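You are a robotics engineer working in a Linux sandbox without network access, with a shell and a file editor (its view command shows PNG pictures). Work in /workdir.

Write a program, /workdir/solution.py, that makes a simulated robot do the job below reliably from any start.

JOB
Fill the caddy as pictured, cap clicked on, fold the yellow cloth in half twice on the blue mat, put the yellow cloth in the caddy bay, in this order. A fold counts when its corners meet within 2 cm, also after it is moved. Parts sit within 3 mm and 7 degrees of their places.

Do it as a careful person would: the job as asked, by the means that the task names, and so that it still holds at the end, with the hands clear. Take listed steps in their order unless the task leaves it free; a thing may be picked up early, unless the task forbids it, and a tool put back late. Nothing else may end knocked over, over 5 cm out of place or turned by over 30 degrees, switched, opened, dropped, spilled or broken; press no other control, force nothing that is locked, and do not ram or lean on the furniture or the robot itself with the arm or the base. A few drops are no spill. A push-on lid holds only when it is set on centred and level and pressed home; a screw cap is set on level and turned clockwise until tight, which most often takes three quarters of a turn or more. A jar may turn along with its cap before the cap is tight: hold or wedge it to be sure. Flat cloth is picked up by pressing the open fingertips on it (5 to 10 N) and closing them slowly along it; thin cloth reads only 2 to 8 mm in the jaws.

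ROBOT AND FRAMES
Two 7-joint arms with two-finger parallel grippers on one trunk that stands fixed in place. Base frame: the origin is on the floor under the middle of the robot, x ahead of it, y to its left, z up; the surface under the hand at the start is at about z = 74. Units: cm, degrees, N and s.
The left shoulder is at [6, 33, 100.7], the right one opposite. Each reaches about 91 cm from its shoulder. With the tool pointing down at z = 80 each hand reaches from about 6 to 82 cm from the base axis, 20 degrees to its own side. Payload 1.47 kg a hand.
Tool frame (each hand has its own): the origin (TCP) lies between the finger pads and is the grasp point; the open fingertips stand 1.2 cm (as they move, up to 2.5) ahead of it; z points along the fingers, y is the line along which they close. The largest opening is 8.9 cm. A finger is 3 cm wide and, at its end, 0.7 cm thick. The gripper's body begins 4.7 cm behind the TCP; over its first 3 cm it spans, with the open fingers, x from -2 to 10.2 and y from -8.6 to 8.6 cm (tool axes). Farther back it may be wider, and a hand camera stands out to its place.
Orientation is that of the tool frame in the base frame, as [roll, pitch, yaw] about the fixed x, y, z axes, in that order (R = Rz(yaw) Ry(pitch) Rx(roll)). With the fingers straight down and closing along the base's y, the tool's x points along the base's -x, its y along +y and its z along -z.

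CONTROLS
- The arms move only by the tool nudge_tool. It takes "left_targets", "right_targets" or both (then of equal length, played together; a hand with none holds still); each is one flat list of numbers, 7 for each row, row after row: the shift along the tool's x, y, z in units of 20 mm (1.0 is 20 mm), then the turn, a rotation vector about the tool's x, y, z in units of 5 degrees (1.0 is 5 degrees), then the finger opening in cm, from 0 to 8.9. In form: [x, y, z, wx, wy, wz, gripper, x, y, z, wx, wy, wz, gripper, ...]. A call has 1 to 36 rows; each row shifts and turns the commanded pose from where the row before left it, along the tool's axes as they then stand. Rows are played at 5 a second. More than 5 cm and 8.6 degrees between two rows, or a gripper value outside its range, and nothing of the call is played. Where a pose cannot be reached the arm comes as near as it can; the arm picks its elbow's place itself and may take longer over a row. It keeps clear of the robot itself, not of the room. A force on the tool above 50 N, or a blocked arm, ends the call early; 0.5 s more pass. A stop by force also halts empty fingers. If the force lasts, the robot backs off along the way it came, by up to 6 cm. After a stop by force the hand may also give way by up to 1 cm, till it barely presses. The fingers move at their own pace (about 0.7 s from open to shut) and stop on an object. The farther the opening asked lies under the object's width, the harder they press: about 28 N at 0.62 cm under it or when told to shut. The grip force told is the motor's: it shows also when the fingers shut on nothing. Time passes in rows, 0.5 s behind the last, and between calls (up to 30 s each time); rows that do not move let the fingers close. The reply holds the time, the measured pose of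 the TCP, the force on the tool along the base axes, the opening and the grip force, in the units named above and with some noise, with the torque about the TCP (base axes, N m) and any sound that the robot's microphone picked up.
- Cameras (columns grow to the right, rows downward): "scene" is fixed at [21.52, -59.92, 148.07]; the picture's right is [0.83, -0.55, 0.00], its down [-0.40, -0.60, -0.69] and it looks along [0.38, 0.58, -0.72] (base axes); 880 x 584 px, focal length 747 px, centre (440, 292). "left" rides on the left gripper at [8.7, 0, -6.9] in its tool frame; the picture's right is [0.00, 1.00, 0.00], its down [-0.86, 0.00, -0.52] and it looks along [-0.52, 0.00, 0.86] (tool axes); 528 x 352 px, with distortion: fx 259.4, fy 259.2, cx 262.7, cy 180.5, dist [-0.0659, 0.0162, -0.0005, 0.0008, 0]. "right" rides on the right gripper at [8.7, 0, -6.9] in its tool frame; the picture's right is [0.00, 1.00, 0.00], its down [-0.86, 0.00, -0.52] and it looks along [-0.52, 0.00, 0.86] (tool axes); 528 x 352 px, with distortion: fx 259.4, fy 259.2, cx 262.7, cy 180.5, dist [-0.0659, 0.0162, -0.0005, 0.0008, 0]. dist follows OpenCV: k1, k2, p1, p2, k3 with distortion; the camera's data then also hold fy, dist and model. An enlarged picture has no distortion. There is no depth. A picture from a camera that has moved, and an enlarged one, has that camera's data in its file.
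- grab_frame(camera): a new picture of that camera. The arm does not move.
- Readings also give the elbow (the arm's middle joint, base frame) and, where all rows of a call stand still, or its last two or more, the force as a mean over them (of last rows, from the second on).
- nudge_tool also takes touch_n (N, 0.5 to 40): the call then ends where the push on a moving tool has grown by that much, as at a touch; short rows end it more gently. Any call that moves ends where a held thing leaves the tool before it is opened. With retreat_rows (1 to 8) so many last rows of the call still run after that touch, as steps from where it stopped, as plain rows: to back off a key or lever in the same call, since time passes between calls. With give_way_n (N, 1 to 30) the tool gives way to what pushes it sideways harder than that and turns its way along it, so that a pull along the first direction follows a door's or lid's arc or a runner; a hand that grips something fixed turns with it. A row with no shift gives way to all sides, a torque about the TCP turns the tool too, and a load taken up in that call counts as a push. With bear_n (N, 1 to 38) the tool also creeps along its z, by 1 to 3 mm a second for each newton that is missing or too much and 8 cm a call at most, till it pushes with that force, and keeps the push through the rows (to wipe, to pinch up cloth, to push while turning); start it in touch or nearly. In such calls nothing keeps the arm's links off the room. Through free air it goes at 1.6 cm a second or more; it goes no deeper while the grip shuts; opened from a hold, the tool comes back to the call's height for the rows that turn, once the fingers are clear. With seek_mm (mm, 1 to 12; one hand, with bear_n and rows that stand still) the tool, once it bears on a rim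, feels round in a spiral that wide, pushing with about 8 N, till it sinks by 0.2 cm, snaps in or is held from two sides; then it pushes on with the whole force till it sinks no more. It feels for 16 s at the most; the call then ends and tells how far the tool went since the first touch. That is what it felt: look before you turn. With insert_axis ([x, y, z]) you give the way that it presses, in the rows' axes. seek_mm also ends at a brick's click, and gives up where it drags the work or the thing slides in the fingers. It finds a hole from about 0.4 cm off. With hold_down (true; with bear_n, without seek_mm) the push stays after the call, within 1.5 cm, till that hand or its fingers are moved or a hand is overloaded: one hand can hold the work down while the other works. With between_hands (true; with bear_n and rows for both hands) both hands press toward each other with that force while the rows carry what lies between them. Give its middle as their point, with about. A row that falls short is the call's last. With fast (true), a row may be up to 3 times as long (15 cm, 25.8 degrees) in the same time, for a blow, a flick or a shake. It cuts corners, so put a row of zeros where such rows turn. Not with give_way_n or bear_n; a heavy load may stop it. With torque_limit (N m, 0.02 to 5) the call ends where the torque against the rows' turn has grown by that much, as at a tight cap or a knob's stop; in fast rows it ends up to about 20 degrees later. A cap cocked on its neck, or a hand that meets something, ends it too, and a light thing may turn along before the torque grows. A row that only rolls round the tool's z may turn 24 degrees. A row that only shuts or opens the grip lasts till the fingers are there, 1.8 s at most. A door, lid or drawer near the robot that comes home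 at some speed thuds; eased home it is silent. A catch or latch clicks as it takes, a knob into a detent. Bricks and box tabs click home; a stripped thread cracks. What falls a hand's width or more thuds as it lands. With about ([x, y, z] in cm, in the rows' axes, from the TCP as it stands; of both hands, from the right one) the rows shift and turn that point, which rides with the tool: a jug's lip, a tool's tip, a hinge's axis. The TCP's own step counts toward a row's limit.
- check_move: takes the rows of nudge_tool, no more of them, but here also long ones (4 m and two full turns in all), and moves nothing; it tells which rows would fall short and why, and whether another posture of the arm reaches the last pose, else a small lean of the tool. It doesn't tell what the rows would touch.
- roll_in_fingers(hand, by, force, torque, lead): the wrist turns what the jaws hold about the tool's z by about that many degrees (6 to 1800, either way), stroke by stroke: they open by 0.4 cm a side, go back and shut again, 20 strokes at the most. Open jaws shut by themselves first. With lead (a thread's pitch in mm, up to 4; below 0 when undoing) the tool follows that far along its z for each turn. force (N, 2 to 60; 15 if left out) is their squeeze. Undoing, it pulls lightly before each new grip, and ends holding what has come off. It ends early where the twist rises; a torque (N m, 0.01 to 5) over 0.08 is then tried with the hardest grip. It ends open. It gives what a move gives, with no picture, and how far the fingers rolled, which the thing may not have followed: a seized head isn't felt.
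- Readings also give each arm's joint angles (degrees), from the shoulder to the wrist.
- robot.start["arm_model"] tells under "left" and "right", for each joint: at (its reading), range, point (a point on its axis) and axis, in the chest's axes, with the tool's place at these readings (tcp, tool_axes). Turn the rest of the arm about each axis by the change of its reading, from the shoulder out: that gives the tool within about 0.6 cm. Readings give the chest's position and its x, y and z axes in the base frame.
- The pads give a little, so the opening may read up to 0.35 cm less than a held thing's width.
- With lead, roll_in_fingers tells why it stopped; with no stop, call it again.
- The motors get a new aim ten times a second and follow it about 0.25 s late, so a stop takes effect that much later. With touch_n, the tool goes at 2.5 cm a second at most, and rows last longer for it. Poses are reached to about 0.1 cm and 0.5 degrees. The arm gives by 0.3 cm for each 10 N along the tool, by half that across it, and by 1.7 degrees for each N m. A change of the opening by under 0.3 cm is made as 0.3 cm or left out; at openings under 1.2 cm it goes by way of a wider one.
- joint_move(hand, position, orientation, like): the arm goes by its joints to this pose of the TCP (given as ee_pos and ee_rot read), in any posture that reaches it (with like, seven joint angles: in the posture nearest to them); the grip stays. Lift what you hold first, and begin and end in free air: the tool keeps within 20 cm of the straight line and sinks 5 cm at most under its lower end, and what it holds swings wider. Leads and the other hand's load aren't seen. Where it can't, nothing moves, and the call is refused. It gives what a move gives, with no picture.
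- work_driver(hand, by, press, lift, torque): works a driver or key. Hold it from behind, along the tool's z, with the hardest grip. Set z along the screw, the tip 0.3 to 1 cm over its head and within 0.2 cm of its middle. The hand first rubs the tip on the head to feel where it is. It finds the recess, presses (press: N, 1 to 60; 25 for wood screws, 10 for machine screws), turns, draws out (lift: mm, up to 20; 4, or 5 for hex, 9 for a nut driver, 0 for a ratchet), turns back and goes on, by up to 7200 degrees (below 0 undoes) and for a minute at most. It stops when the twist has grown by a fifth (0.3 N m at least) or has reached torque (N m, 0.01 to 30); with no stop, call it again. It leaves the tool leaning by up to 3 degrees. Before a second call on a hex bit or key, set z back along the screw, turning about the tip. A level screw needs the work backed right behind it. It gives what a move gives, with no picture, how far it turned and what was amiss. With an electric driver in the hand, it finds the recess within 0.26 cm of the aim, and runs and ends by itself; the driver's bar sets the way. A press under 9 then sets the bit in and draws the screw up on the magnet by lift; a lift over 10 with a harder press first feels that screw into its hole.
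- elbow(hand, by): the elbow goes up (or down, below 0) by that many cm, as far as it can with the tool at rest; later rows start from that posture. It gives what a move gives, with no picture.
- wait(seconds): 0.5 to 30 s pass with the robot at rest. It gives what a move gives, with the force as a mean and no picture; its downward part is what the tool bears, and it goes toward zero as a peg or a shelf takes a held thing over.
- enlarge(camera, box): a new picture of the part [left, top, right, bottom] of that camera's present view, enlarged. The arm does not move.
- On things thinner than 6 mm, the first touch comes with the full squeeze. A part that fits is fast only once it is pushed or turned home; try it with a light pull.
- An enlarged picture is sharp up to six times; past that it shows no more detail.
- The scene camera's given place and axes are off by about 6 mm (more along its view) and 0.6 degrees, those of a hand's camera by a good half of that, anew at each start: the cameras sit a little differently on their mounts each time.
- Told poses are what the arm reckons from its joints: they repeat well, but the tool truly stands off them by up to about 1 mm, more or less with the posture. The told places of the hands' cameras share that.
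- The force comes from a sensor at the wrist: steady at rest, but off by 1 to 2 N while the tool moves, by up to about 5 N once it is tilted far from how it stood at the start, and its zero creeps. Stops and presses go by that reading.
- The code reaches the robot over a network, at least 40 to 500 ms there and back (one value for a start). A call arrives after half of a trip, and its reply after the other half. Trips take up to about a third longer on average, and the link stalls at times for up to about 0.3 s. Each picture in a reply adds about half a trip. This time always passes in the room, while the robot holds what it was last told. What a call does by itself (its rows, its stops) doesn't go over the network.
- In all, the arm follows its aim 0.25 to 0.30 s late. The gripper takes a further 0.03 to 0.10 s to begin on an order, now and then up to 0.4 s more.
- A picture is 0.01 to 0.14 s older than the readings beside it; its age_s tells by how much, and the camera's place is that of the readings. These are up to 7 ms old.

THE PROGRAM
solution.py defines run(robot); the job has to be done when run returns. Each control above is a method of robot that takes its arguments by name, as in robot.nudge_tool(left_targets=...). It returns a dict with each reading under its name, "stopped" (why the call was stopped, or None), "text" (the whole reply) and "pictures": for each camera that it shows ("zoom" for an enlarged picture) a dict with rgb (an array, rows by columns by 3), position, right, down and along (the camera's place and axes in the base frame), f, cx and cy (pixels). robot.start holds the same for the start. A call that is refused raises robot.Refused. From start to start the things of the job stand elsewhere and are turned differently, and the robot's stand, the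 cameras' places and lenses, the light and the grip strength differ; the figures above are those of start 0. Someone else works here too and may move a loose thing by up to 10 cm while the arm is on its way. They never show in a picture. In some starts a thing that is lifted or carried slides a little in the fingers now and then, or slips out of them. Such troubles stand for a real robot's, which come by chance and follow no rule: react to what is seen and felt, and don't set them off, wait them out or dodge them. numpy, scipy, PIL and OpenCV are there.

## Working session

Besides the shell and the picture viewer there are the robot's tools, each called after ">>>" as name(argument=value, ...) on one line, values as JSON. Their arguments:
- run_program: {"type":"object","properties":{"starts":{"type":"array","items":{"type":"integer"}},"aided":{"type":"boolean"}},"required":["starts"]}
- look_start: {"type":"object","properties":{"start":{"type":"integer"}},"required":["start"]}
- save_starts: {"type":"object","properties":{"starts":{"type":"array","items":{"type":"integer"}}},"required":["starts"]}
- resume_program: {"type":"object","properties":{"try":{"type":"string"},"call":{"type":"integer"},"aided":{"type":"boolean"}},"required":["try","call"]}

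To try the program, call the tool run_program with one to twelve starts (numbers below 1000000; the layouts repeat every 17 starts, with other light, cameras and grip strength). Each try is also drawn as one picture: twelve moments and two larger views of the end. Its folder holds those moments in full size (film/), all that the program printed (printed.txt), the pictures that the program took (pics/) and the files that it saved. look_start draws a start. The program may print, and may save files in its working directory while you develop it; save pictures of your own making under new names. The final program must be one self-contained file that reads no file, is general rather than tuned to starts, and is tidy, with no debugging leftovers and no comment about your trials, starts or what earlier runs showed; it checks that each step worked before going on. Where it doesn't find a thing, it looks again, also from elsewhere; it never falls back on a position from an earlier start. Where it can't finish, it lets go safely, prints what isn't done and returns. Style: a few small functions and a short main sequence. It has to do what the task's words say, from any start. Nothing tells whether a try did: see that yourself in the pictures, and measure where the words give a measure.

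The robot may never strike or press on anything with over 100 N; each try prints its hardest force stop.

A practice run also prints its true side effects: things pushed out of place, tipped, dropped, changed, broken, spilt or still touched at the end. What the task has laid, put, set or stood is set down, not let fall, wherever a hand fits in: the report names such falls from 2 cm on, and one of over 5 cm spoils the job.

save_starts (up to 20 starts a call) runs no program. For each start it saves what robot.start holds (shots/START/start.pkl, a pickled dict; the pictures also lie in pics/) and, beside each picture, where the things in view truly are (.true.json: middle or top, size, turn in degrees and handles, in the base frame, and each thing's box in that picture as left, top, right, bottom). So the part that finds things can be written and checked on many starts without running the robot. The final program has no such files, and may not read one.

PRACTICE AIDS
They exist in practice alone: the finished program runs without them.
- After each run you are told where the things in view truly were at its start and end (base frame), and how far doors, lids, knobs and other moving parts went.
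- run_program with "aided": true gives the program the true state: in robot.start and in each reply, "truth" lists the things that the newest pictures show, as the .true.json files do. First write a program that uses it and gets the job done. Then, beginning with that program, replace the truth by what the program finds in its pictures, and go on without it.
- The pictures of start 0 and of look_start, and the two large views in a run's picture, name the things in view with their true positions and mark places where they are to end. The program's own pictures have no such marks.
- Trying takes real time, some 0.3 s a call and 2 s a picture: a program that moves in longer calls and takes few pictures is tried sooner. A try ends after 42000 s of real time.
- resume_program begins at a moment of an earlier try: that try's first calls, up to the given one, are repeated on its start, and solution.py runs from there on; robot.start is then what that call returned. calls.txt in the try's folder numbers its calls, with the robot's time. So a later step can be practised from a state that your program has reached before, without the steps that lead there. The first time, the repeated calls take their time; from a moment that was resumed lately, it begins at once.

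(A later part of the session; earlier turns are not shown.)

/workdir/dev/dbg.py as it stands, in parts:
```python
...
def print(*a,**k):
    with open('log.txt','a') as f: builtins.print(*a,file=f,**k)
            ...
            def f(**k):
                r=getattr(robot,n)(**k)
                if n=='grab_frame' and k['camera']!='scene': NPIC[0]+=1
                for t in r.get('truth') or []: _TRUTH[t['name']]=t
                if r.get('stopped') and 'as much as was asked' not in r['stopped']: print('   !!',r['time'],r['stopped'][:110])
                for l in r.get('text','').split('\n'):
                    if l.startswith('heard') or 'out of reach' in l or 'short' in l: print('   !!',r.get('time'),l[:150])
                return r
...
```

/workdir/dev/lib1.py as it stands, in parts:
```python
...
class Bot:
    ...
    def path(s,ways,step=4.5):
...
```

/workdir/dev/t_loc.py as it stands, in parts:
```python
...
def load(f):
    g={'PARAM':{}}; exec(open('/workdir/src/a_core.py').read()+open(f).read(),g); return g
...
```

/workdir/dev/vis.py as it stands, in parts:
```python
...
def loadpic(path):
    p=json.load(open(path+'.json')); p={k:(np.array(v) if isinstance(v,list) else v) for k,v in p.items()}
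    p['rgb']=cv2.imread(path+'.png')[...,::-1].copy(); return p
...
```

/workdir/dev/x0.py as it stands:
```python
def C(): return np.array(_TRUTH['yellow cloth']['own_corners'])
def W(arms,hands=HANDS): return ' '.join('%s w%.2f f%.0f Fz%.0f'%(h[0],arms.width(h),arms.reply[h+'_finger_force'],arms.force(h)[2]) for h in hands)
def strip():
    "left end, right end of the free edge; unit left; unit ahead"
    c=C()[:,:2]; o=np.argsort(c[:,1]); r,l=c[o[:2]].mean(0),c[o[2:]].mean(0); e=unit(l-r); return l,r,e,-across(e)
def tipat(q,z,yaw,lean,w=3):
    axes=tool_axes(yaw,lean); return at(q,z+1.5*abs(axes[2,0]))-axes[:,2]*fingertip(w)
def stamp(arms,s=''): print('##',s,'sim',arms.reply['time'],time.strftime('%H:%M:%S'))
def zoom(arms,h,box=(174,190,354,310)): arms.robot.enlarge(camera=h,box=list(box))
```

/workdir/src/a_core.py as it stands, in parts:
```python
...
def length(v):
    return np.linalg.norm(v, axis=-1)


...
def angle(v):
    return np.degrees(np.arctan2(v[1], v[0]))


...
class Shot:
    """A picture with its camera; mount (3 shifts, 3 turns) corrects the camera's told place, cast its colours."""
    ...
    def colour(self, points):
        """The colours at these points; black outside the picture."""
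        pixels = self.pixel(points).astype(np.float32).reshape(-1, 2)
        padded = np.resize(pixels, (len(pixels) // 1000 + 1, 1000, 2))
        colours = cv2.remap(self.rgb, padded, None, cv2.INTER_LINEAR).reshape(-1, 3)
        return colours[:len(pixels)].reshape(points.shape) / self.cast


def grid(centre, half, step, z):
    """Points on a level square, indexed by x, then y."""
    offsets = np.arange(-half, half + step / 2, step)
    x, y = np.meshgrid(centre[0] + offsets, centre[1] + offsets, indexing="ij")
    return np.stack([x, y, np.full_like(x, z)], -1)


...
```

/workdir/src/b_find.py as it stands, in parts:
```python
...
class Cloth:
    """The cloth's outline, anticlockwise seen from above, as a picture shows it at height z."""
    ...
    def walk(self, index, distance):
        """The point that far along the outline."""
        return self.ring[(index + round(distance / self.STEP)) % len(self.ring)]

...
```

```bash
cd /workdir; cat > dev/heaps2.py <<'E'
import sys,pickle; sys.path.insert(0,'/workdir'); sys.path.insert(0,'/workdir/dev')
from vis import loadpic
exec(open('/workdir/src/a_core.py').read()+open('/workdir/src/b_find.py').read())
H=pickle.load(open('/workdir/tmp/heaps.pkl','rb'))
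for o in H:
    cl=Cloth(Shot(loadpic(o['f']),np.zeros(6)),o['c'],74.2); o['cands']=[]
    for i in cl.corners:
        if cl.angles[i]>150: continue
        tip=cl.ring[i]; d=length(o['q'][:,:2]-tip); f={}
        for s in (0.6,1.2,2.5,5): f['a%g'%s]=(angle(cl.walk(i,-s)-tip)-angle(cl.walk(i,s)-tip))%360
        dev=[]
        for w in (1,-1):
            P=np.array([cl.walk(i,w*s) for s in np.arange(0.6,6,0.2)]); dev.append(np.linalg.svd(P-P.mean(0))[1][1]/len(P)**.5)
        f['devmin'],f['devmax']=min(dev),max(dev)
        for r in (2,3.5):
            plan=grid(tip,r+1,0.1,74.2); g=np.log(cl.shot.colour(plan)[...,:2].sum(-1)+20); ring=cl.ring.astype(np.float32)
            m=np.zeros(g.shape,np.uint8); cv2.fillPoly(m,[np.rint((cl.ring-plan[0,0,:2])/0.1).astype(np.int32)[:,::-1]],1)
            m=(cv2.erode(m,np.ones((9,9),np.uint8))>0)&(length(plan[...,:2]-tip)<r); gs=cv2.GaussianBlur(g,(0,0),1.2); gr=np.hypot(*np.gradient(gs))*10
            f['std%g'%r]=g[m].std() if m.sum()>5 else .1; f['grad%g'%r]=gr[m].mean() if m.sum()>5 else .1
        f['out']=length(tip-cl.middle)
        o['cands'].append(dict(i=i,tip=tip,true=int(d.argmin()) if d.min()<2.0 else -1,d=d.min(),f=f))
    cl.shot=None; o['cl']=cl.__dict__
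pickle.dump(H,open('/workdir/tmp/heaps2.pkl','wb'))
E
python3 dev/heaps2.py; cat > dev/heaps3.py <<'E'
import pickle,numpy as np
from collections import Counter
H=pickle.load(open('/workdir/tmp/heaps2.pkl','rb')); G=[o for o in H if o['area']<560 and o['prev']!='none']
C=[c for o in G for c in o['cands']]; y=np.array([c['true']>=0 for c in C]); print(len(G),len(C),y.mean())
def auc(x): r=x.argsort().argsort(); return (r[y].mean()-(y.sum()-1)/2)/(~y).sum()
for k in C[0]['f']: x=np.array([c['f'][k] for c in C]); print(k,'auc %.2f'%auc(x),'true',np.percentile(x[y],[20,50,80]).round(2),'false',np.percentile(x[~y],[20,50,80]).round(2))
T=Counter()
for o in G:
    t=[c for c in o['cands'] if c['true']>=0]; sp=[np.linalg.norm(a['tip']-b['tip']) for a in t for b in t if (a['true']-b['true'])%2]
    T[o['prev'].rstrip('!'),'pair>20' if max(sp,default=0)>20.5 else 'pair' if sp else 'no']+=1
print(sorted(T.items()))
E
python3 dev/heaps3.py
```

```text
152 910 0.3956043956043956
a0.6 auc 0.23 true [110.54 120.14 132.24] false [123.13 142.65 162.62]
a1.2 auc 0.24 true [ 97.98 106.54 114.69] false [106.94 124.83 148.32]
a2.5 auc 0.28 true [ 86.87  97.66 107.  ] false [ 95.14 116.13 137.76]
a5 auc 0.28 true [ 83.04  95.47 113.12] false [ 95.1  118.06 143.  ]
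devmin auc 0.39 true [0.02 0.04 0.15] false [0.03 0.07 0.17]
devmax auc 0.41 true [0.04 0.17 0.35] false [0.09 0.23 0.36]
std2 auc 0.27 true [0.01 0.02 0.05] false [0.03 0.05 0.12]
grad2 auc 0.31 true [0.04 0.07 0.14] false [0.07 0.13 0.25]
std3.5 auc 0.29 true [0.02 0.05 0.09] false [0.05 0.09 0.15]
grad3.5 auc 0.32 true [0.04 0.09 0.17] false [0.08 0.14 0.24]
out auc 0.66 true [ 9.57 14.15 16.86] false [ 8.34 11.1  14.49]
[(('DRAG', 'pair'), 4), (('DRAG', 'pair>20'), 40), (('DRAW', 'no'), 21), (('DRAW', 'pair'), 15), (('DRAW', 'pair>20'), 5), (('SPREAD', 'no'), 21), (('SPREAD', 'pair'), 3), (('SPREAD', 'pair>20'), 33), (('none', 'no'), 1), (('none', 'pair'), 7), (('none', 'pair>20'), 2)]
```

```bash
cd /workdir && ls && ls dev src && wc -l src/*.py && cat dev/x.sh && cat dev/v.py && cat dev/m5.py
```

```text
__pycache__
dev
montage.py
pics
runs
shots
solution.py
src
start0
tmp
dev:
b.sh
data.py
dbg.py
dry.py
e1.py
e10.py
e11.py
e12.py
e13.py
e14.py
e15.py
e16.py
e17.py
e18.py
e19.py
e2.py
e20.py
e3.py
e4.py
e5.py
e6.py
e7.py
e8.py
e9.py
ed.py
f1.py
f2.py
fl.sh
heaps.py
heaps2.py
heaps3.py
k1.py
kin.py
last.sh
lastn.sh
lg.sh
lib0.py
lib1.py
lib2.py
lib3.py
lib4.py
lib5.py
m1.py
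m2.py
m3.py
m4.py
m5.py
mk.sh
mock.py
mon.py
old_b_find.txt
old_c_fill.txt
old_d_cloth.txt
old_d_cloth2.txt
old_d_cloth3.txt
old_d_cloth4.txt
pairs.py
pairs2.py
pairs3.py
pairs4.py
r0.py
r1.py
r2.py
rounds.py
seq.py
shear.py
slides.py
sum.sh
t_cls.py
t_drop.py
t_flat.py
t_fr.py
t_lie.py
t_loc.py
t_plan.py
t_turn.py
t_wide.py
tab.py
v.py
vis.py
x.sh
x0.py
x1.py
x2.py
zs.py

src:
a_core.py
b_find.py
c_fill.py
d_cloth.py
z_main.py
  304 src/a_core.py
  293 src/b_find.py
  440 src/c_fill.py
  472 src/d_cloth.py
   27 src/z_main.py
 1536 total
#!/bin/bash
cd /workdir; cat src/[a-z]_*.py dev/dbg.py dev/x0.py "${@/#/dev/}" > solution.py; python3 -m py_compile solution.py
VAR={k:dict(rounds=16,attempts=2) for k in range(17)}
MATS={(55,13,56,-10):0,(50,8,52,-12):1,(60,8,72,-27):2,(45,13,48,-19):3,(60,8,64,-29):4,(60,18,65,-13):5,(60,8,67,-20):6,(55,13,58,-24):7,(70,3,74,-17):8,(50,13,54,-9):9,(55,18,60,-13):10,(70,3,75,-28):11,(60,8,63,-15):12,(60,8,66,-17):13,(70,13,75,-18):14,(60,13,66,-15):15,(60,18,67,-6):16}
def layout(bench): return MATS[min(MATS,key=lambda k:length(np.array(k)-np.r_[bench.mat,bench.caddy[:2]]))]
def _once(name):
    real=globals()[name]
    def f(*a):
        r=real(*a)
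        if PARAM.get('redo')==name: PARAM['redo']=None; raise Upset('forced after '+name)
        return r
    globals()[name]=f
for _n in ('fold_once','fold_again','lay_in_bay'): _once(_n)
_run,_fill,_stow=run,fill_caddy,fold_and_stow
def fill_caddy(bench):
    k=layout(bench); PARAM.update(VAR.get(k,{})); print('LAYOUT',k,PARAM,'edge',bench.edge); stamp(bench.arms)
    if PARAM.get('nofill'): bench.loose={}; bench.seated=[*SOCKETED,CAP]
    else: _fill(bench); print('FILLED'); stamp(bench.arms)
def fold_and_stow(bench): _stow(bench); print('DONE',own(bench.arms)); stamp(bench.arms)
def run(robot): _run(_spy(robot))
```

```bash
cd /workdir && cat src/a_core.py
```

```text
"""Fill the cleaning caddy, fold the yellow cloth twice on the blue mat and lay it in the caddy's bay.

Units are cm, degrees and N, in the base frame.  A hand's attitude is a yaw (where its camera side
points) and a lean (a level vector, in degrees, toward which the fingertips swing out).
"""
import re
from collections import namedtuple
from contextlib import suppress
from itertools import product

import cv2
import numpy as np
from scipy.ndimage import gaussian_filter1d, maximum_filter1d, minimum_filter1d
from scipy.optimize import least_squares
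from scipy.spatial.transform import Rotation

TABLE = 74.0
HANDS = ("left", "right")
SHOULDER = {"left": np.array([6, 33, 100.7]), "right": np.array([6, -33, 100.7])}
WRIST_BACK, WRIST_REACH = 24, 68.5
OPEN, GIVE = 8.9, 0.042
CARRY = TABLE + 19
PARK = {"left": np.array([35, 46, 104.0]), "right": np.array([42, -24, 104.0])}
CAMERA, CLEAR_SIGHT = np.array([8.7, 0, -6.9]), np.array([-0.33, 0, 0.944])
UPRIGHT = np.zeros(2)
AHEAD, LEFT, UP = np.array([1.0, 0]), np.array([0, 1.0]), np.array([0, 0, 1.0])


class Stuck(Exception):
    """A step could not be finished."""


class Upset(Exception):
    """A move was cut short by a knock, a slip or the arm's reach."""


# ---------------------------------------------------------------- geometry

def at(xy, z):
    return np.array([xy[0], xy[1], z], float)


def at_level(vectors):
    return np.c_[vectors, np.zeros(len(vectors))]


def length(v):
    return np.linalg.norm(v, axis=-1)


def unit(v):
    return v / np.maximum(length(v), 1e-9)[..., None]


def angle(v):
    return np.degrees(np.arctan2(v[1], v[0]))


def heading(degrees):
    return np.stack([np.cos(np.radians(degrees)), np.sin(np.radians(degrees))], -1)


def sloping(degrees, slope):
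    """Unit vectors with these headings and this upward part."""
    return at_level(heading(degrees)) * np.sqrt(1 - slope ** 2) + UP * slope


def wrap(degrees):
    return (degrees + 180) % 360 - 180


def across(v):
    """The level vector turned a quarter turn to the left."""
    return np.stack([-v[..., 1], v[..., 0]], -1)


def placed(points, pose):
    """Points given in a frame that stands at pose (x, y, yaw), in the base frame."""
    out = np.array(points, float)
    ahead = heading(pose[2])
    out[..., :2] = pose[:2] + out[..., :1] * ahead + out[..., 1:2] * across(ahead)
    return out


def seen_from(pose, points):
    """The x and y of these points in a frame that stands at pose."""
    ahead = heading(pose[2])
    return (points[..., :2] - pose[:2]) @ np.stack([ahead, across(ahead)], -1)


def tool_axes(yaw, lean):
    swing = Rotation.from_rotvec([lean[1], -lean[0], 0], degrees=True)
    return (swing * Rotation.from_euler("xyz", [180, 0, yaw], degrees=True)).as_matrix()


def attitude(axes):
    """The yaw and lean of these tool axes."""
    lean = unit(axes[:2, 2]) * np.degrees(np.arccos(np.clip(-axes[2, 2], -1, 1)))
    return -angle((tool_axes(0, lean).T @ axes)[:, 0]), lean


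def fingertip(opening):
    """How far the fingertips stand ahead of the TCP."""
    return 5.5 * np.sqrt(1 - ((opening / 2 - 0.9) / 5.5) ** 2) - 3


def reaches(hand, point, lean):
    wrist = point - WRIST_BACK * tool_axes(0, lean)[:, 2] - SHOULDER[hand]
    return length(wrist) <= WRIST_REACH


def lean_to_reach(hand, point, axis=None, lean=UPRIGHT):
    """This lean with the least added (along axis, else away from the shoulder) that brings the point within reach."""
    outward = unit(point[:2] - SHOULDER[hand][:2])
    axis = outward if axis is None else axis * np.sign(axis @ outward)
    return lean + axis * next((tilt for tilt in range(40) if reaches(hand, point, lean + axis * tilt)), 40)


# ---------------------------------------------------------------- pictures

class Shot:
    """A picture with its camera; mount (3 shifts, 3 turns) corrects the camera's told place, cast its colours."""

    def __init__(self, picture, mount, cast=1):
        self.picture, self.cast = picture, cast
        self.rgb = np.ascontiguousarray(picture["rgb"], np.float32)
        self.remount(mount)

    def remount(self, mount):
        axes = np.array([self.picture[name] for name in ("right", "down", "along")], float)
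        self.eye = np.array(self.picture["position"], float) + mount[:3] @ axes
        self.axes = Rotation.from_rotvec(mount[3:], degrees=True).as_matrix() @ axes

    def pixel(self, points):
        seen = (points - self.eye) @ self.axes.T
        x, y = np.moveaxis(np.clip(seen[..., :2] / np.maximum(seen[..., 2:], 0.1), -1.6, 1.6), -1, 0)
        k1, k2, p1, p2, k3 = self.picture.get("dist", [0] * 5)
        r2 = x * x + y * y
        gain = 1 + r2 * (k1 + r2 * (k2 + r2 * k3))
        x, y = (x * gain + 2 * p1 * x * y + p2 * (r2 + 2 * x * x),
                y * gain + 2 * p2 * x * y + p1 * (r2 + 2 * y * y))
        f = self.picture["f"]
        return np.stack([self.picture["cx"] + f * x, self.picture["cy"] + self.picture.get("fy", f) * y], -1)

    def colour(self, points):
        """The colours at these points; black outside the picture."""
        pixels = self.pixel(points).astype(np.float32).reshape(-1, 2)
        padded = np.resize(pixels, (len(pixels) // 1000 + 1, 1000, 2))
        colours = cv2.remap(self.rgb, padded, None, cv2.INTER_LINEAR).reshape(-1, 3)
        return colours[:len(pixels)].reshape(points.shape) / self.cast


def grid(centre, half, step, z):
    """Points on a level square, indexed by x, then y."""
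    offsets = np.arange(-half, half + step / 2, step)
    x, y = np.meshgrid(centre[0] + offsets, centre[1] + offsets, indexing="ij")
    return np.stack([x, y, np.full_like(x, z)], -1)


def has_colour(rgb, hue, spread, saturation):
    hsv = cv2.cvtColor(np.ascontiguousarray(rgb, np.float32).reshape(-1, 1, 3), cv2.COLOR_RGB2HSV).reshape(rgb.shape)
    return (abs(wrap(hsv[..., 0] - hue)) < spread) & (hsv[..., 1] > saturation) & (hsv[..., 2] > 30)


# ---------------------------------------------------------------- arms

class Arms:
    """Moves the hands through waypoints: dicts with any of p, xy, z, yaw, lean and grip."""

    FIELDS = {"p": slice(0, 3), "xy": slice(0, 2), "z": 2, "yaw": 3, "lean": slice(4, 6), "grip": 6}

    def __init__(self, robot):
        self.robot, self.reply = robot, robot.start
        self.grip = {hand: min(self.width(hand), OPEN) for hand in HANDS}
        self.mount, self.cast = {hand: np.zeros(6) for hand in HANDS}, {hand: 1 for hand in HANDS}
        self.aimed, self.clicked, self.watching = {}, False, None

    def position(self, hand):
        return np.array(self.reply[hand + "_ee_pos"], float)

    def width(self, hand):
        return self.reply[hand + "_gripper_width"]

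    def force(self, hand):
        return np.array(self.reply[hand + "_wrist_force"], float)

    def state(self, hand):
        """x, y, z, yaw, lean (2) and grip that the next row starts from."""
        if hand in self.aimed:
            return self.aimed[hand].copy()
        yaw, lean = attitude(Rotation.from_euler("xyz", self.reply[hand + "_ee_rot"], degrees=True).as_matrix())
        wound = self.reply[hand + "_joint angles"][6] * (1 if hand == "left" else -1)
        wound += angle(self.position(hand) - SHOULDER[hand])
        return np.r_[self.position(hand), wound + wrap(yaw - wound), lean, self.grip[hand]]

    def _path(self, ways, step, turn=7):
        now = {hand: self.state(hand) for hand in ways}
        path = {hand: [] for hand in ways}
        for waypoints in zip(*ways.values()):
            goal = {hand: now[hand].copy() for hand in ways}
            for hand, waypoint in zip(ways, waypoints):
                for name, value in waypoint.items():
                    goal[hand][self.FIELDS[name]] = value
            gaps = [goal[hand] - now[hand] for hand in ways]
            count = int(max(max(length(gap[:3]) / step, length(gap[3:6]) / turn) for gap in gaps)) + 1
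            for hand in ways:
                states = np.linspace(now[hand], goal[hand], count + 1)[1:]
                states[:, 6] = goal[hand][6]
                path[hand] += list(states)
            now = goal
        return path

    def _rows(self, hand, states):
        rows, before = [], self.state(hand)
        for state in states:
            axes = tool_axes(before[3], before[4:6])
            turn = Rotation.from_matrix(axes.T @ tool_axes(state[3], state[4:6])).as_rotvec(degrees=True)
            rows += [*(state[:3] - before[:3]) @ axes / 2, *turn / 5, state[6]]
            before = state
        return [float(number) for number in rows]

    def move(self, ways, step=4.5, **options):
        """Plays the hands' waypoints together; False if a touch that was asked for ended the move."""
        path = self._path(ways, step)
        for first in range(0, len(next(iter(path.values()))), 36):
            piece = {hand: states[first:first + 36] for hand, states in path.items()}
            rows = {hand + "_targets": self._rows(hand, states) for hand, states in piece.items()}
            self.reply = self.robot.nudge_tool(**rows, **options)
            self.clicked |= re.search("heard:.*(snap|click)", self.reply["text"]) is not None
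            for hand, states in piece.items():
                self.grip[hand], self.aimed[hand] = states[-1][6], states[-1]
                pressing = length(self.force(hand)) > 4 and length(self.position(hand) - states[-1][:3]) < 3
                if self.reply["stopped"] or "bear_n" in options or not pressing:
                    del self.aimed[hand]
                if "bear_n" in options and not self.reply["stopped"]:
                    self.aimed[hand] = self.state(hand) - np.eye(7)[2] * GIVE * options["bear_n"]
            if self.reply["stopped"]:
                if "seek_mm" in options or "touch_n" in options and "as much as was asked" in self.reply["stopped"]:
                    return False
                raise Upset(self.reply["stopped"])
            if "out of reach" in self.reply["text"] and any(length(self.position(hand) - piece[hand][-1][:3]) > 3 for hand in piece):
                raise Upset("a hand fell short")
        return True

    def go(self, hand, *waypoints, **options):
        return self.move({hand: waypoints}, **options)

    def can(self, ways):
        """Whether the hands would get through these waypoints."""
        rows = {hand + "_targets": self._rows(hand, states) for hand, states in self._path(ways, 9, 14).items()}
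        return "fall short" not in self.robot.check_move(**rows)["text"]

    def unwind(self, hand, point, yaw, splay=0):
        """Goes to the point with the elbow up, or splayed outward, and the wrist in the middle of its range."""
        side = 1 if hand == "left" else -1
        swing = -side * float(angle(point - SHOULDER[hand]))
        self.aimed.pop(hand, None)
        try:
            self.reply = self.robot.joint_move(hand=hand, position=[float(v) for v in point], orientation=[180, 0, yaw],
                                               like=[swing + splay, 0, -splay, 115, 0, 65, swing + side * yaw])
        except self.robot.Refused:
            self.go(hand, dict(p=point, yaw=yaw, lean=UPRIGHT))

    def look(self, hand):
        self.watching = hand
        return Shot(self.robot.grab_frame(camera=hand)["pictures"][hand], self.mount[hand], self.cast[hand])

    def enlarge(self, shot, points):
        """An enlarged picture of these points in the last shot."""
        hand, pixels = self.watching, np.clip(shot.pixel(points.reshape(-1, 3)), 0, shot.rgb.shape[1::-1])
        box = [int(number) for number in (*pixels.min(0), *pixels.max(0))]
        return Shot(self.robot.enlarge(camera=hand, box=box)["pictures"]["zoom"], self.mount[hand], self.cast[hand])

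    def look_at(self, hand, xy, distance=44, yaw=0):
        """A picture from that far off, with xy in the middle of what the fingers leave free."""
        for tilt in range(45):
            lean = heading(yaw) * 15 + unit(xy - SHOULDER[hand][:2]) * tilt
            point = at(xy, TABLE) - tool_axes(yaw, lean) @ (CAMERA + distance * CLEAR_SIGHT)
            if reaches(hand, point, lean):
                break
        self.rise(hand)
        self.go(hand, dict(p=point, yaw=yaw, lean=lean, grip=OPEN))
        return self.look(hand)

    def above(self, hand, z):
        """The waypoint over the hand's place, at least this high."""
        point = at(self.position(hand), max(self.position(hand)[2], z))
        return dict(p=point, lean=lean_to_reach(hand, point, lean=self.state(hand)[4:6]))

    def rise(self, hand):
        if self.position(hand)[2] < CARRY - 1:
            self.go(hand, self.above(hand, CARRY))

    def park(self, hand):
        self.rise(hand)
        if length(self.position(hand) - PARK[hand]) > 1:
            self.go(hand, dict(p=PARK[hand], yaw=0, lean=UPRIGHT, grip=OPEN))
            if abs(self.reply[hand + "_joint angles"][2]) > 15:
                self.unwind(hand, PARK[hand], 0)

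    def park_all_but(self, *busy):
        for hand in HANDS:
            if hand not in busy:
                self.park(hand)
```

```bash
cd /workdir && cat src/b_find.py
```

```text
# ---------------------------------------------------------------- finding the caddy, the mat and the parts

# bands: (bottom, top, radius, top face in sight, has the part's colour); socket: place in the row of rings
Part = namedtuple("Part", "name radius height holds colour bands socket ring")
POT = Part("putty pot", 2.35, 4.2, [5.2], (132, 35, 0.2), [(3.35, 4.2, 2.35, True, True)], 6.59, 2.54)
SWAB = Part("swab tube", 1.3, 8.0, [6.3, 8], (26, 9, 0.45),
            [(7.0, 8.0, 1.3, True, True), (3.0, 5.9, 1.2, False, True)], 1.28, 1.48)
BRUSH = Part("dust brush", 1.05, 8.8, [5.6, 7.4, 9], (354, 27, 0.36),
             [(0.15, 5.2, 0.85, False, True), (6.2, 8.2, 1.05, True, False)], -2.615, 1.13)
SPRAY = Part("screen spray", 1.7, 10.6, [6.8, 8.4], (200, 11, 0.2),
             [(0.15, 2.7, 1.67, False, True), (7.3, 7.8, 1.67, True, True)], -7.12, 1.94)
CAP = Part("spray cap", 1.3, 2.8, [3.3], (223, 12, 0.2), [(0.1, 2.7, 1.3, True, True)], -7.12, None)
Sighting = namedtuple("Sighting", "score foot axis")
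SURE, LIKELY = 1.08, 0.9
WIDE, SNUG = 1.8, 0.7
SOCKETED = (POT, SWAB, BRUSH, SPRAY)
SOCKET_ROW, DIVIDER, BAY = 9.59, 6.13, -3.5
RIM = np.array([9.65, 13.14])
FLOOR, RING_TOP, RIM_TOP = TABLE + 0.4, TABLE + 2.36, TABLE + 2.6
MAT_HALF, MAT_TOP = np.array([19.0, 20.5]), TABLE + 0.1
RACK = np.array([9, -48.5])
MAT_BLUE = (215, 14, 0.35)


def best_of(scored, default=None):
    return max(scored, key=lambda one: one.score, default=default)


def caddy_lines():
    """Points on the bright top edges of the caddy (rings, rim, divider) and the level normals there."""
    points, normals = [], []
    for part in SOCKETED:
        for normal in heading(np.arange(0, 360, 20 / part.ring)):
            points.append(at((part.socket, SOCKET_ROW) + normal * part.ring, RING_TOP))
            normals.append(normal)
    for y in (RIM[1], DIVIDER, -RIM[1]):
        for x in np.arange(-8.5, 8.6, 0.5):
            points.append((x, y, RIM_TOP))
            normals.append(LEFT)
    for x in (RIM[0], -RIM[0]):
        for y in np.arange(-12, 12.1, 0.5):
            points.append((x, y, RIM_TOP))
            normals.append(AHEAD)
    return np.array(points), at_level(normals)


CADDY_POINTS, CADDY_NORMALS = caddy_lines()


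def on_caddy(points, pose):
    """Caddy points in the base frame; pose is x, y, yaw and two slopes, for it may rest on the mat's edge."""
    points = np.array(points, float)
    points[..., 2] += (points[..., :2] @ pose[3:] + abs(pose[3:]) @ RIM) / 100
    return placed(points, pose)


def match_caddy(shots, near, half, yaws):
    """The caddy's rough pose: where its edges best cover the pictures' thin bright lines."""
    step, size = 0.2, 85
    plan = grid(near, half + size * step, step, RIM_TOP)
    greys = [np.log(shot.colour(plan).min(-1) + 20) for shot in shots]
    lines = sum(np.minimum(cv2.morphologyEx(grey, cv2.MORPH_TOPHAT, np.ones((5, 5), np.uint8)), 0.2) for grey in greys)
    lines = cv2.GaussianBlur(lines, (0, 0), 1) - cv2.GaussianBlur(lines, (0, 0), 4)
    best = (-np.inf, None)
    for yaw in yaws:
        cells = np.rint(placed(CADDY_POINTS, np.array([0, 0, yaw]))[:, :2] / step).astype(int) + size
        stencil = np.zeros((2 * size + 1,) * 2, np.float32)
        stencil[tuple(cells.T)] = 1
        _, score, _, (j, i) = cv2.minMaxLoc(cv2.matchTemplate(lines, stencil, cv2.TM_CCORR))
        best = max(best, (score, (*plan[i + size, j + size, :2], yaw, 0, 0)))
    return np.array(best[1])


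def trace_caddy(shot, pose, span):
    """Which of the caddy's edge points have a bright line within span of them, and its pixels."""
    offsets = np.arange(-span - 0.16, span + 0.17, 0.02)
    normals = placed(CADDY_NORMALS, np.array([0, 0, pose[2]]))
    probes = on_caddy(CADDY_POINTS, pose)[:, None] + normals[:, None] * offsets[:, None]
    grey = shot.colour(probes).min(-1)
    slope = np.gradient(np.log(grey + 20), axis=1) / 0.02
    rise, fall = slope[:, :-16], -slope[:, 16:]
    best = (np.minimum(rise, fall) + 0.3 * (rise + fall)).argmax(1)
    rows = np.arange(len(best))
    seen = (np.minimum(rise, fall)[rows, best] > 0.25) & (grey.min(1) > 0) & (grey[rows, best + 8] > 70)
    return seen, shot.pixel(probes[rows, best + 8])[seen]


def edge_errors(shot, pose, seen, pixels):
    """How far (cm) the traced pixels lie beside the caddy's edges."""
    points = on_caddy(CADDY_POINTS[seen], pose)
    normals = placed(CADDY_NORMALS[seen], np.array([0, 0, pose[2]]))
    here = shot.pixel(points)
    square = across(shot.pixel(points + 0.1 * np.cross(normals, [0, 0, 1])) - here)
    scale = ((shot.pixel(points + 0.1 * normals) - here) * square).sum(1)
    return 0.1 * ((pixels - here) * square).sum(1) / np.where(scale == 0, 1, scale)


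def fit_caddy(shots, pose, mount=None):
    """Refines the pose and, if given, the camera's mount; also tells the share of edge points that agree."""
    def errors(values):
        if mount is not None:
            for shot in shots:
                shot.remount(values[5:])
        return np.concatenate([(values[3:5] - pose[3:]) * stiffness, values[5:] * 0.2]
                              + [edge_errors(shot, values[:5], *trace) for shot, trace in zip(shots, traces)])

    stiffness = 1 if mount is None else 0.1
    values, traces = np.r_[pose, [] if mount is None else mount], []
    for span in (0.9, 0.6, 0.3, 0.2):
        traces = [trace_caddy(shot, values[:5], span) for shot in shots]
        if sum(seen.sum() for seen, _ in traces) < 30:
            return values, 0
        values = least_squares(errors, values, loss="cauchy", f_scale=span / 5).x
    return values, (abs(errors(values)) < 0.08).sum() / len(CADDY_POINTS) / len(shots)


def follow_caddy(shot, last):
    """The caddy's pose in this picture, given where it stood last, or None."""
    rough = match_caddy([shot], last, 13, last[2] + np.arange(-42, 43, 3.0))
    pose, share = fit_caddy([shot], np.r_[rough[:3], last[3:]])
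    return pose if share > 0.25 else None


def socket_of(part, caddy):
    return on_caddy([part.socket, SOCKET_ROW, FLOOR], caddy)


def find_mat(shots):
    """The middle of the mat, which lies square to the robot, or None."""
    step = 0.25
    plan = grid((60, 10), 50, step, TABLE + 0.1)
    blue = np.zeros(plan.shape[:2], bool)
    for shot in shots:
        blue |= has_colour(shot.colour(plan), *MAT_BLUE)
    size = np.rint(2 * MAT_HALF / step).astype(int)
    stencil = np.pad(np.ones(size, np.float32), 6, constant_values=-1)
    _, score, _, (j, i) = cv2.minMaxLoc(cv2.matchTemplate(blue.astype(np.float32), stencil, cv2.TM_CCORR))
    return plan[i + 6, j + 6, :2] + MAT_HALF - step / 2 if score > 0.5 * size.prod() else None


def find_edge(shot, mat):
    """The x of the table's front edge: where its bright top ends in front of the mat."""
    plan = grid(mat - (22, 12), 6, 0.05, TABLE)[40:-65]
    grey = np.log(shot.colour(plan).mean(-1) + 20)
    return plan[3 + np.median(grey[6:] - grey[:-6], axis=1).argmax(), 0, 0]


def model_of(part, hidden, lying):
    """Short lines on the part's edges, the end (1: top, -1: foot) each belongs to, and points in its colour; x is toward the camera."""
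    lines, coloured, near = [], [], at_level(heading(np.linspace(-70, 70, 9)))
    for bottom, top, radius, lid, tinted in part.bands:
        bottom = max(bottom, hidden)
        lines += [(n * radius + UP * z, np.cross(UP, n), end) for z, end in ((bottom, -(bottom < 0.2)), (top, lid)) for n in near]
        lines += [(n * radius + UP * z, UP, 0) for n in at_level([LEFT, -LEFT])
                  for z in np.arange(0.3 if lying and len(part.bands) == 1 else bottom + 0.25, top, 0.5)]
        if tinted:
            coloured += [n * radius * 0.9 + UP * z for n in near[1::2] for z in np.linspace(bottom, top, 5)[1:-1]]
            coloured += [at(n * radius * 0.8, top) for n in heading(np.arange(-120, 121, 30)) if lid and not lying]
    return *map(np.array, zip(*lines)), np.array(coloured)


def part_frames(shot, feet, axes):
    sides = unit(np.cross(axes, shot.eye - feet))
    return np.stack([np.cross(sides, axes), sides, axes], 1)


def edge_steps(shot, feet, axes, model, margin):
    """How much the colour changes across each edge of the model; an end that faces the camera shows its far rim."""
    points, directions, ends, _ = model
    frames, facing = part_frames(shot, feet, axes), np.sign(((shot.eye - feet) * axes).sum(1))
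    mirror = np.where((ends == facing[:, None])[..., None], (-1, 1, 1), 1)
    points = feet[:, None] + points * mirror @ frames
    aside = margin * unit(np.cross(directions * mirror @ frames, points - shot.eye))
    return length(np.log(shot.colour(points + aside) + 20) - np.log(shot.colour(points - aside) + 20))


def match_part(shots, part, feet, axes, hidden=0):
    """Of these poses for the part, the one that best fits all the pictures, refined; its lowest cm may be hidden."""
    feet, axes = (values.reshape(-1, 3) for values in np.broadcast_arrays(feet, axes))
    model = model_of(part, hidden, lying=axes[0, 2] < 0.7)
    share = np.mean([has_colour(shot.colour(feet[:, None] + model[3] @ part_frames(shot, feet, axes)), *part.colour)
                     for shot in shots], (0, 2))
    if share.max() <= 0.4:
        return Sighting(0, feet[0], axes[0])
    feet, axes, share = (values[share > max(0.4, share.max() - 0.3)] for values in (feet, axes, share))

    def scores(feet, axes, margin):
        return np.minimum([edge_steps(shot, feet, axes, model, margin) / 0.4 for shot in shots], 1).mean((0, 2))

    best = (scores(feet, axes, 0.25) + 0.3 * share).argmax()
    foot, axis, share = feet[best], axes[best], share[best]
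    for half, step, margin in ((0.4, 0.08, 0.12), (0.12, 0.02, 0.06)):
        turns = np.unique(sloping(angle(axis) + np.linspace(-20, 20, 7) * half, axis[2]), axis=0)
        feet, axes = (values.reshape(-1, 3) for values in np.broadcast_arrays(grid(foot, half, step, foot[2])[..., None, :], turns))
        best = np.sqrt([edge_steps(shot, feet, axes, model, margin) for shot in shots]).mean((0, 2)).argmax()
        foot, axis = feet[best], axes[best]
    return Sighting(scores(foot[None], axis[None], 0.2)[0] + 0.3 * share, foot, axis)


def find_lying(shots, part, places, rise):
    """How the part most likely lies with its axis rising by this angle and its first coloured band over one of these places."""
    (level, slope), band = heading(rise), sum(part.bands[0][:2]) / 2
    places = places + UP * (part.radius * level + max(band * slope, (band - part.height) * slope))
    tinted = has_colour(shots[-1].colour(places + UP * 0.8 * part.radius * level), *part.colour)
    places = np.r_[places[:1], places[tinted][::1 + tinted.sum() // 3000]]
    axes = sloping(np.arange(0, 360, 12), slope)
    return match_part(shots, part, places[:, None] - axes * band, axes)


def find_part(shots, part, places, rises):
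    """The part standing or lying flat or, less likely, upside down, on top of the caddy's walls or leaning on them."""
    plain = best_of([match_part(shots, part, places, UP), find_lying(shots, part, places, 0)])
    if plain.score > SURE:
        return plain
    odd = [find_lying(shots, part, places, way * rise) for rise in rises for way in (1, -1)]
    odd += [find_lying(shots, part, places + UP * (RIM_TOP - FLOOR), 0)]
    odd += [match_part(shots, part, places + UP * part.height, -UP)] if part is POT else []
    return best_of([plain] + [sighting._replace(score=sighting.score - 0.1) for sighting in odd])


# ---------------------------------------------------------------- finding the cloth

class Cloth:
    """The cloth's outline, anticlockwise seen from above, as a picture shows it at height z."""

    STEP = 0.1

    def __init__(self, shot, near, z):
        self.shot, self.z = shot, z
        plan = grid(near, 36, self.STEP, z)
        red, green, blue = np.moveaxis(shot.colour(plan), -1, 0)
        yellow = ((np.minimum(red, green) - blue) / (red + 15) > 0.4).astype(np.uint8)
        rings, _ = cv2.findContours(yellow, cv2.RETR_EXTERNAL, cv2.CHAIN_APPROX_NONE)
        ring = max(rings, key=cv2.contourArea, default=np.zeros((1, 1, 2), np.int32))
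        self.area = cv2.contourArea(ring) * self.STEP ** 2
        ring = gaussian_filter1d(plan[ring[:, 0, 1], ring[:, 0, 0], :2], 1.5, axis=0, mode="wrap")
        way = np.cumsum(length(ring - np.roll(ring, 1, 0))) + 1e-6
        even = np.arange(0, way[-1], self.STEP)
        self.ring = np.stack([np.interp(even, way, values, period=way[-1]) for values in ring.T], -1)
        self._measure()

    def _measure(self):
        """The box around the outline, and its corners with their angles."""
        middle, sides, turn = cv2.minAreaRect(self.ring.astype(np.float32))
        self.middle, self.turn = np.array(middle), (turn + 45) % 90 - 45
        self.depth, self.width = np.ptp(seen_from(np.r_[middle, self.turn], self.ring), axis=0)
        self.fullness = self.area / max(np.prod(sides), 1)
        index = np.arange(len(self.ring))
        self.angles = (angle((self.walk(index, -2.5) - self.ring).T) - angle((self.walk(index, 2.5) - self.ring).T)) % 360
        self.corners = np.flatnonzero(self.angles == minimum_filter1d(self.angles, 25, mode="wrap"))

    def walk(self, index, distance):
        """The point that far along the outline."""
        return self.ring[(index + round(distance / self.STEP)) % len(self.ring)]

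    def corner(self, degrees):
        """The index of the sharp corner that lies farthest in this direction."""
        return max(self.corners, key=lambda index: self.ring[index] @ heading(degrees) + 100 * (self.angles[index] < 128))

    def grip_at(self, index, way):
        """Where to pinch the edge that leaves this corner (way 1: anticlockwise), and the edge's direction."""
        tip = self.ring[index]
        along, side = (unit(self.walk(index, sign * 3.5) - self.walk(index, sign * 0.4)) for sign in (way, -way))
        inward = way * across(along)
        skew = np.clip(side @ along / max(side @ inward, 0.1), -0.2, 0.5)
        return tip + inward * 2.35 + along * (1 + 2.35 * skew), along

    def direction(self, index, first, last):
        """The outline's mean direction between these distances along it."""
        return unit(np.linspace(-1, 1, 40) @ [self.walk(index, distance) for distance in np.linspace(first, last, 40)])

    def skew(self):
        """By how many degrees the side edges lean to the left of square with the near edge."""
        corners = [(self.corner(self.turn - way * 135), way) for way in (1, -1)]
        return np.degrees(np.mean([-way * self.direction(index, 3 * way, 20 * way) @ self.direction(index, -4 * way, -25 * way)
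                                   for index, way in corners]))

    def is_rectangle(self, width, depth, fullness):
        """Whether width and depth lie in these ranges and the outline fills so much of its box."""
        return width[0] < self.width < width[1] and depth[0] < self.depth < depth[1] and self.fullness > fullness

    def fringe(self, shot):
        """How far inside the outline the edges of the upper layers lie, as an enlarged picture shows them."""
        plan = grid(self.middle, 10, 0.05, self.z)
        grey, steps = np.log(shot.colour(plan)[..., :2].sum(-1) + 20), 0
        for turn in np.arange(0, 180, 7.5):
            along, aside = np.moveaxis(seen_from(np.array([0, 0, turn]), grid((0, 0), 24, 1, 0)), -1, 0)
            line = np.exp(-along ** 2 / 200) * aside * (8 * np.exp(-aside ** 2 / 3) - np.exp(-aside ** 2 / 12))
            steps = np.maximum(steps, abs(cv2.filter2D(grey, -1, 2 * line / abs(line).sum())))
        ring = self.ring.astype(np.float32)
        return max((cv2.pointPolygonTest(ring, point[:2], True) for point in plan[steps > 0.045][::3]), default=0)
```

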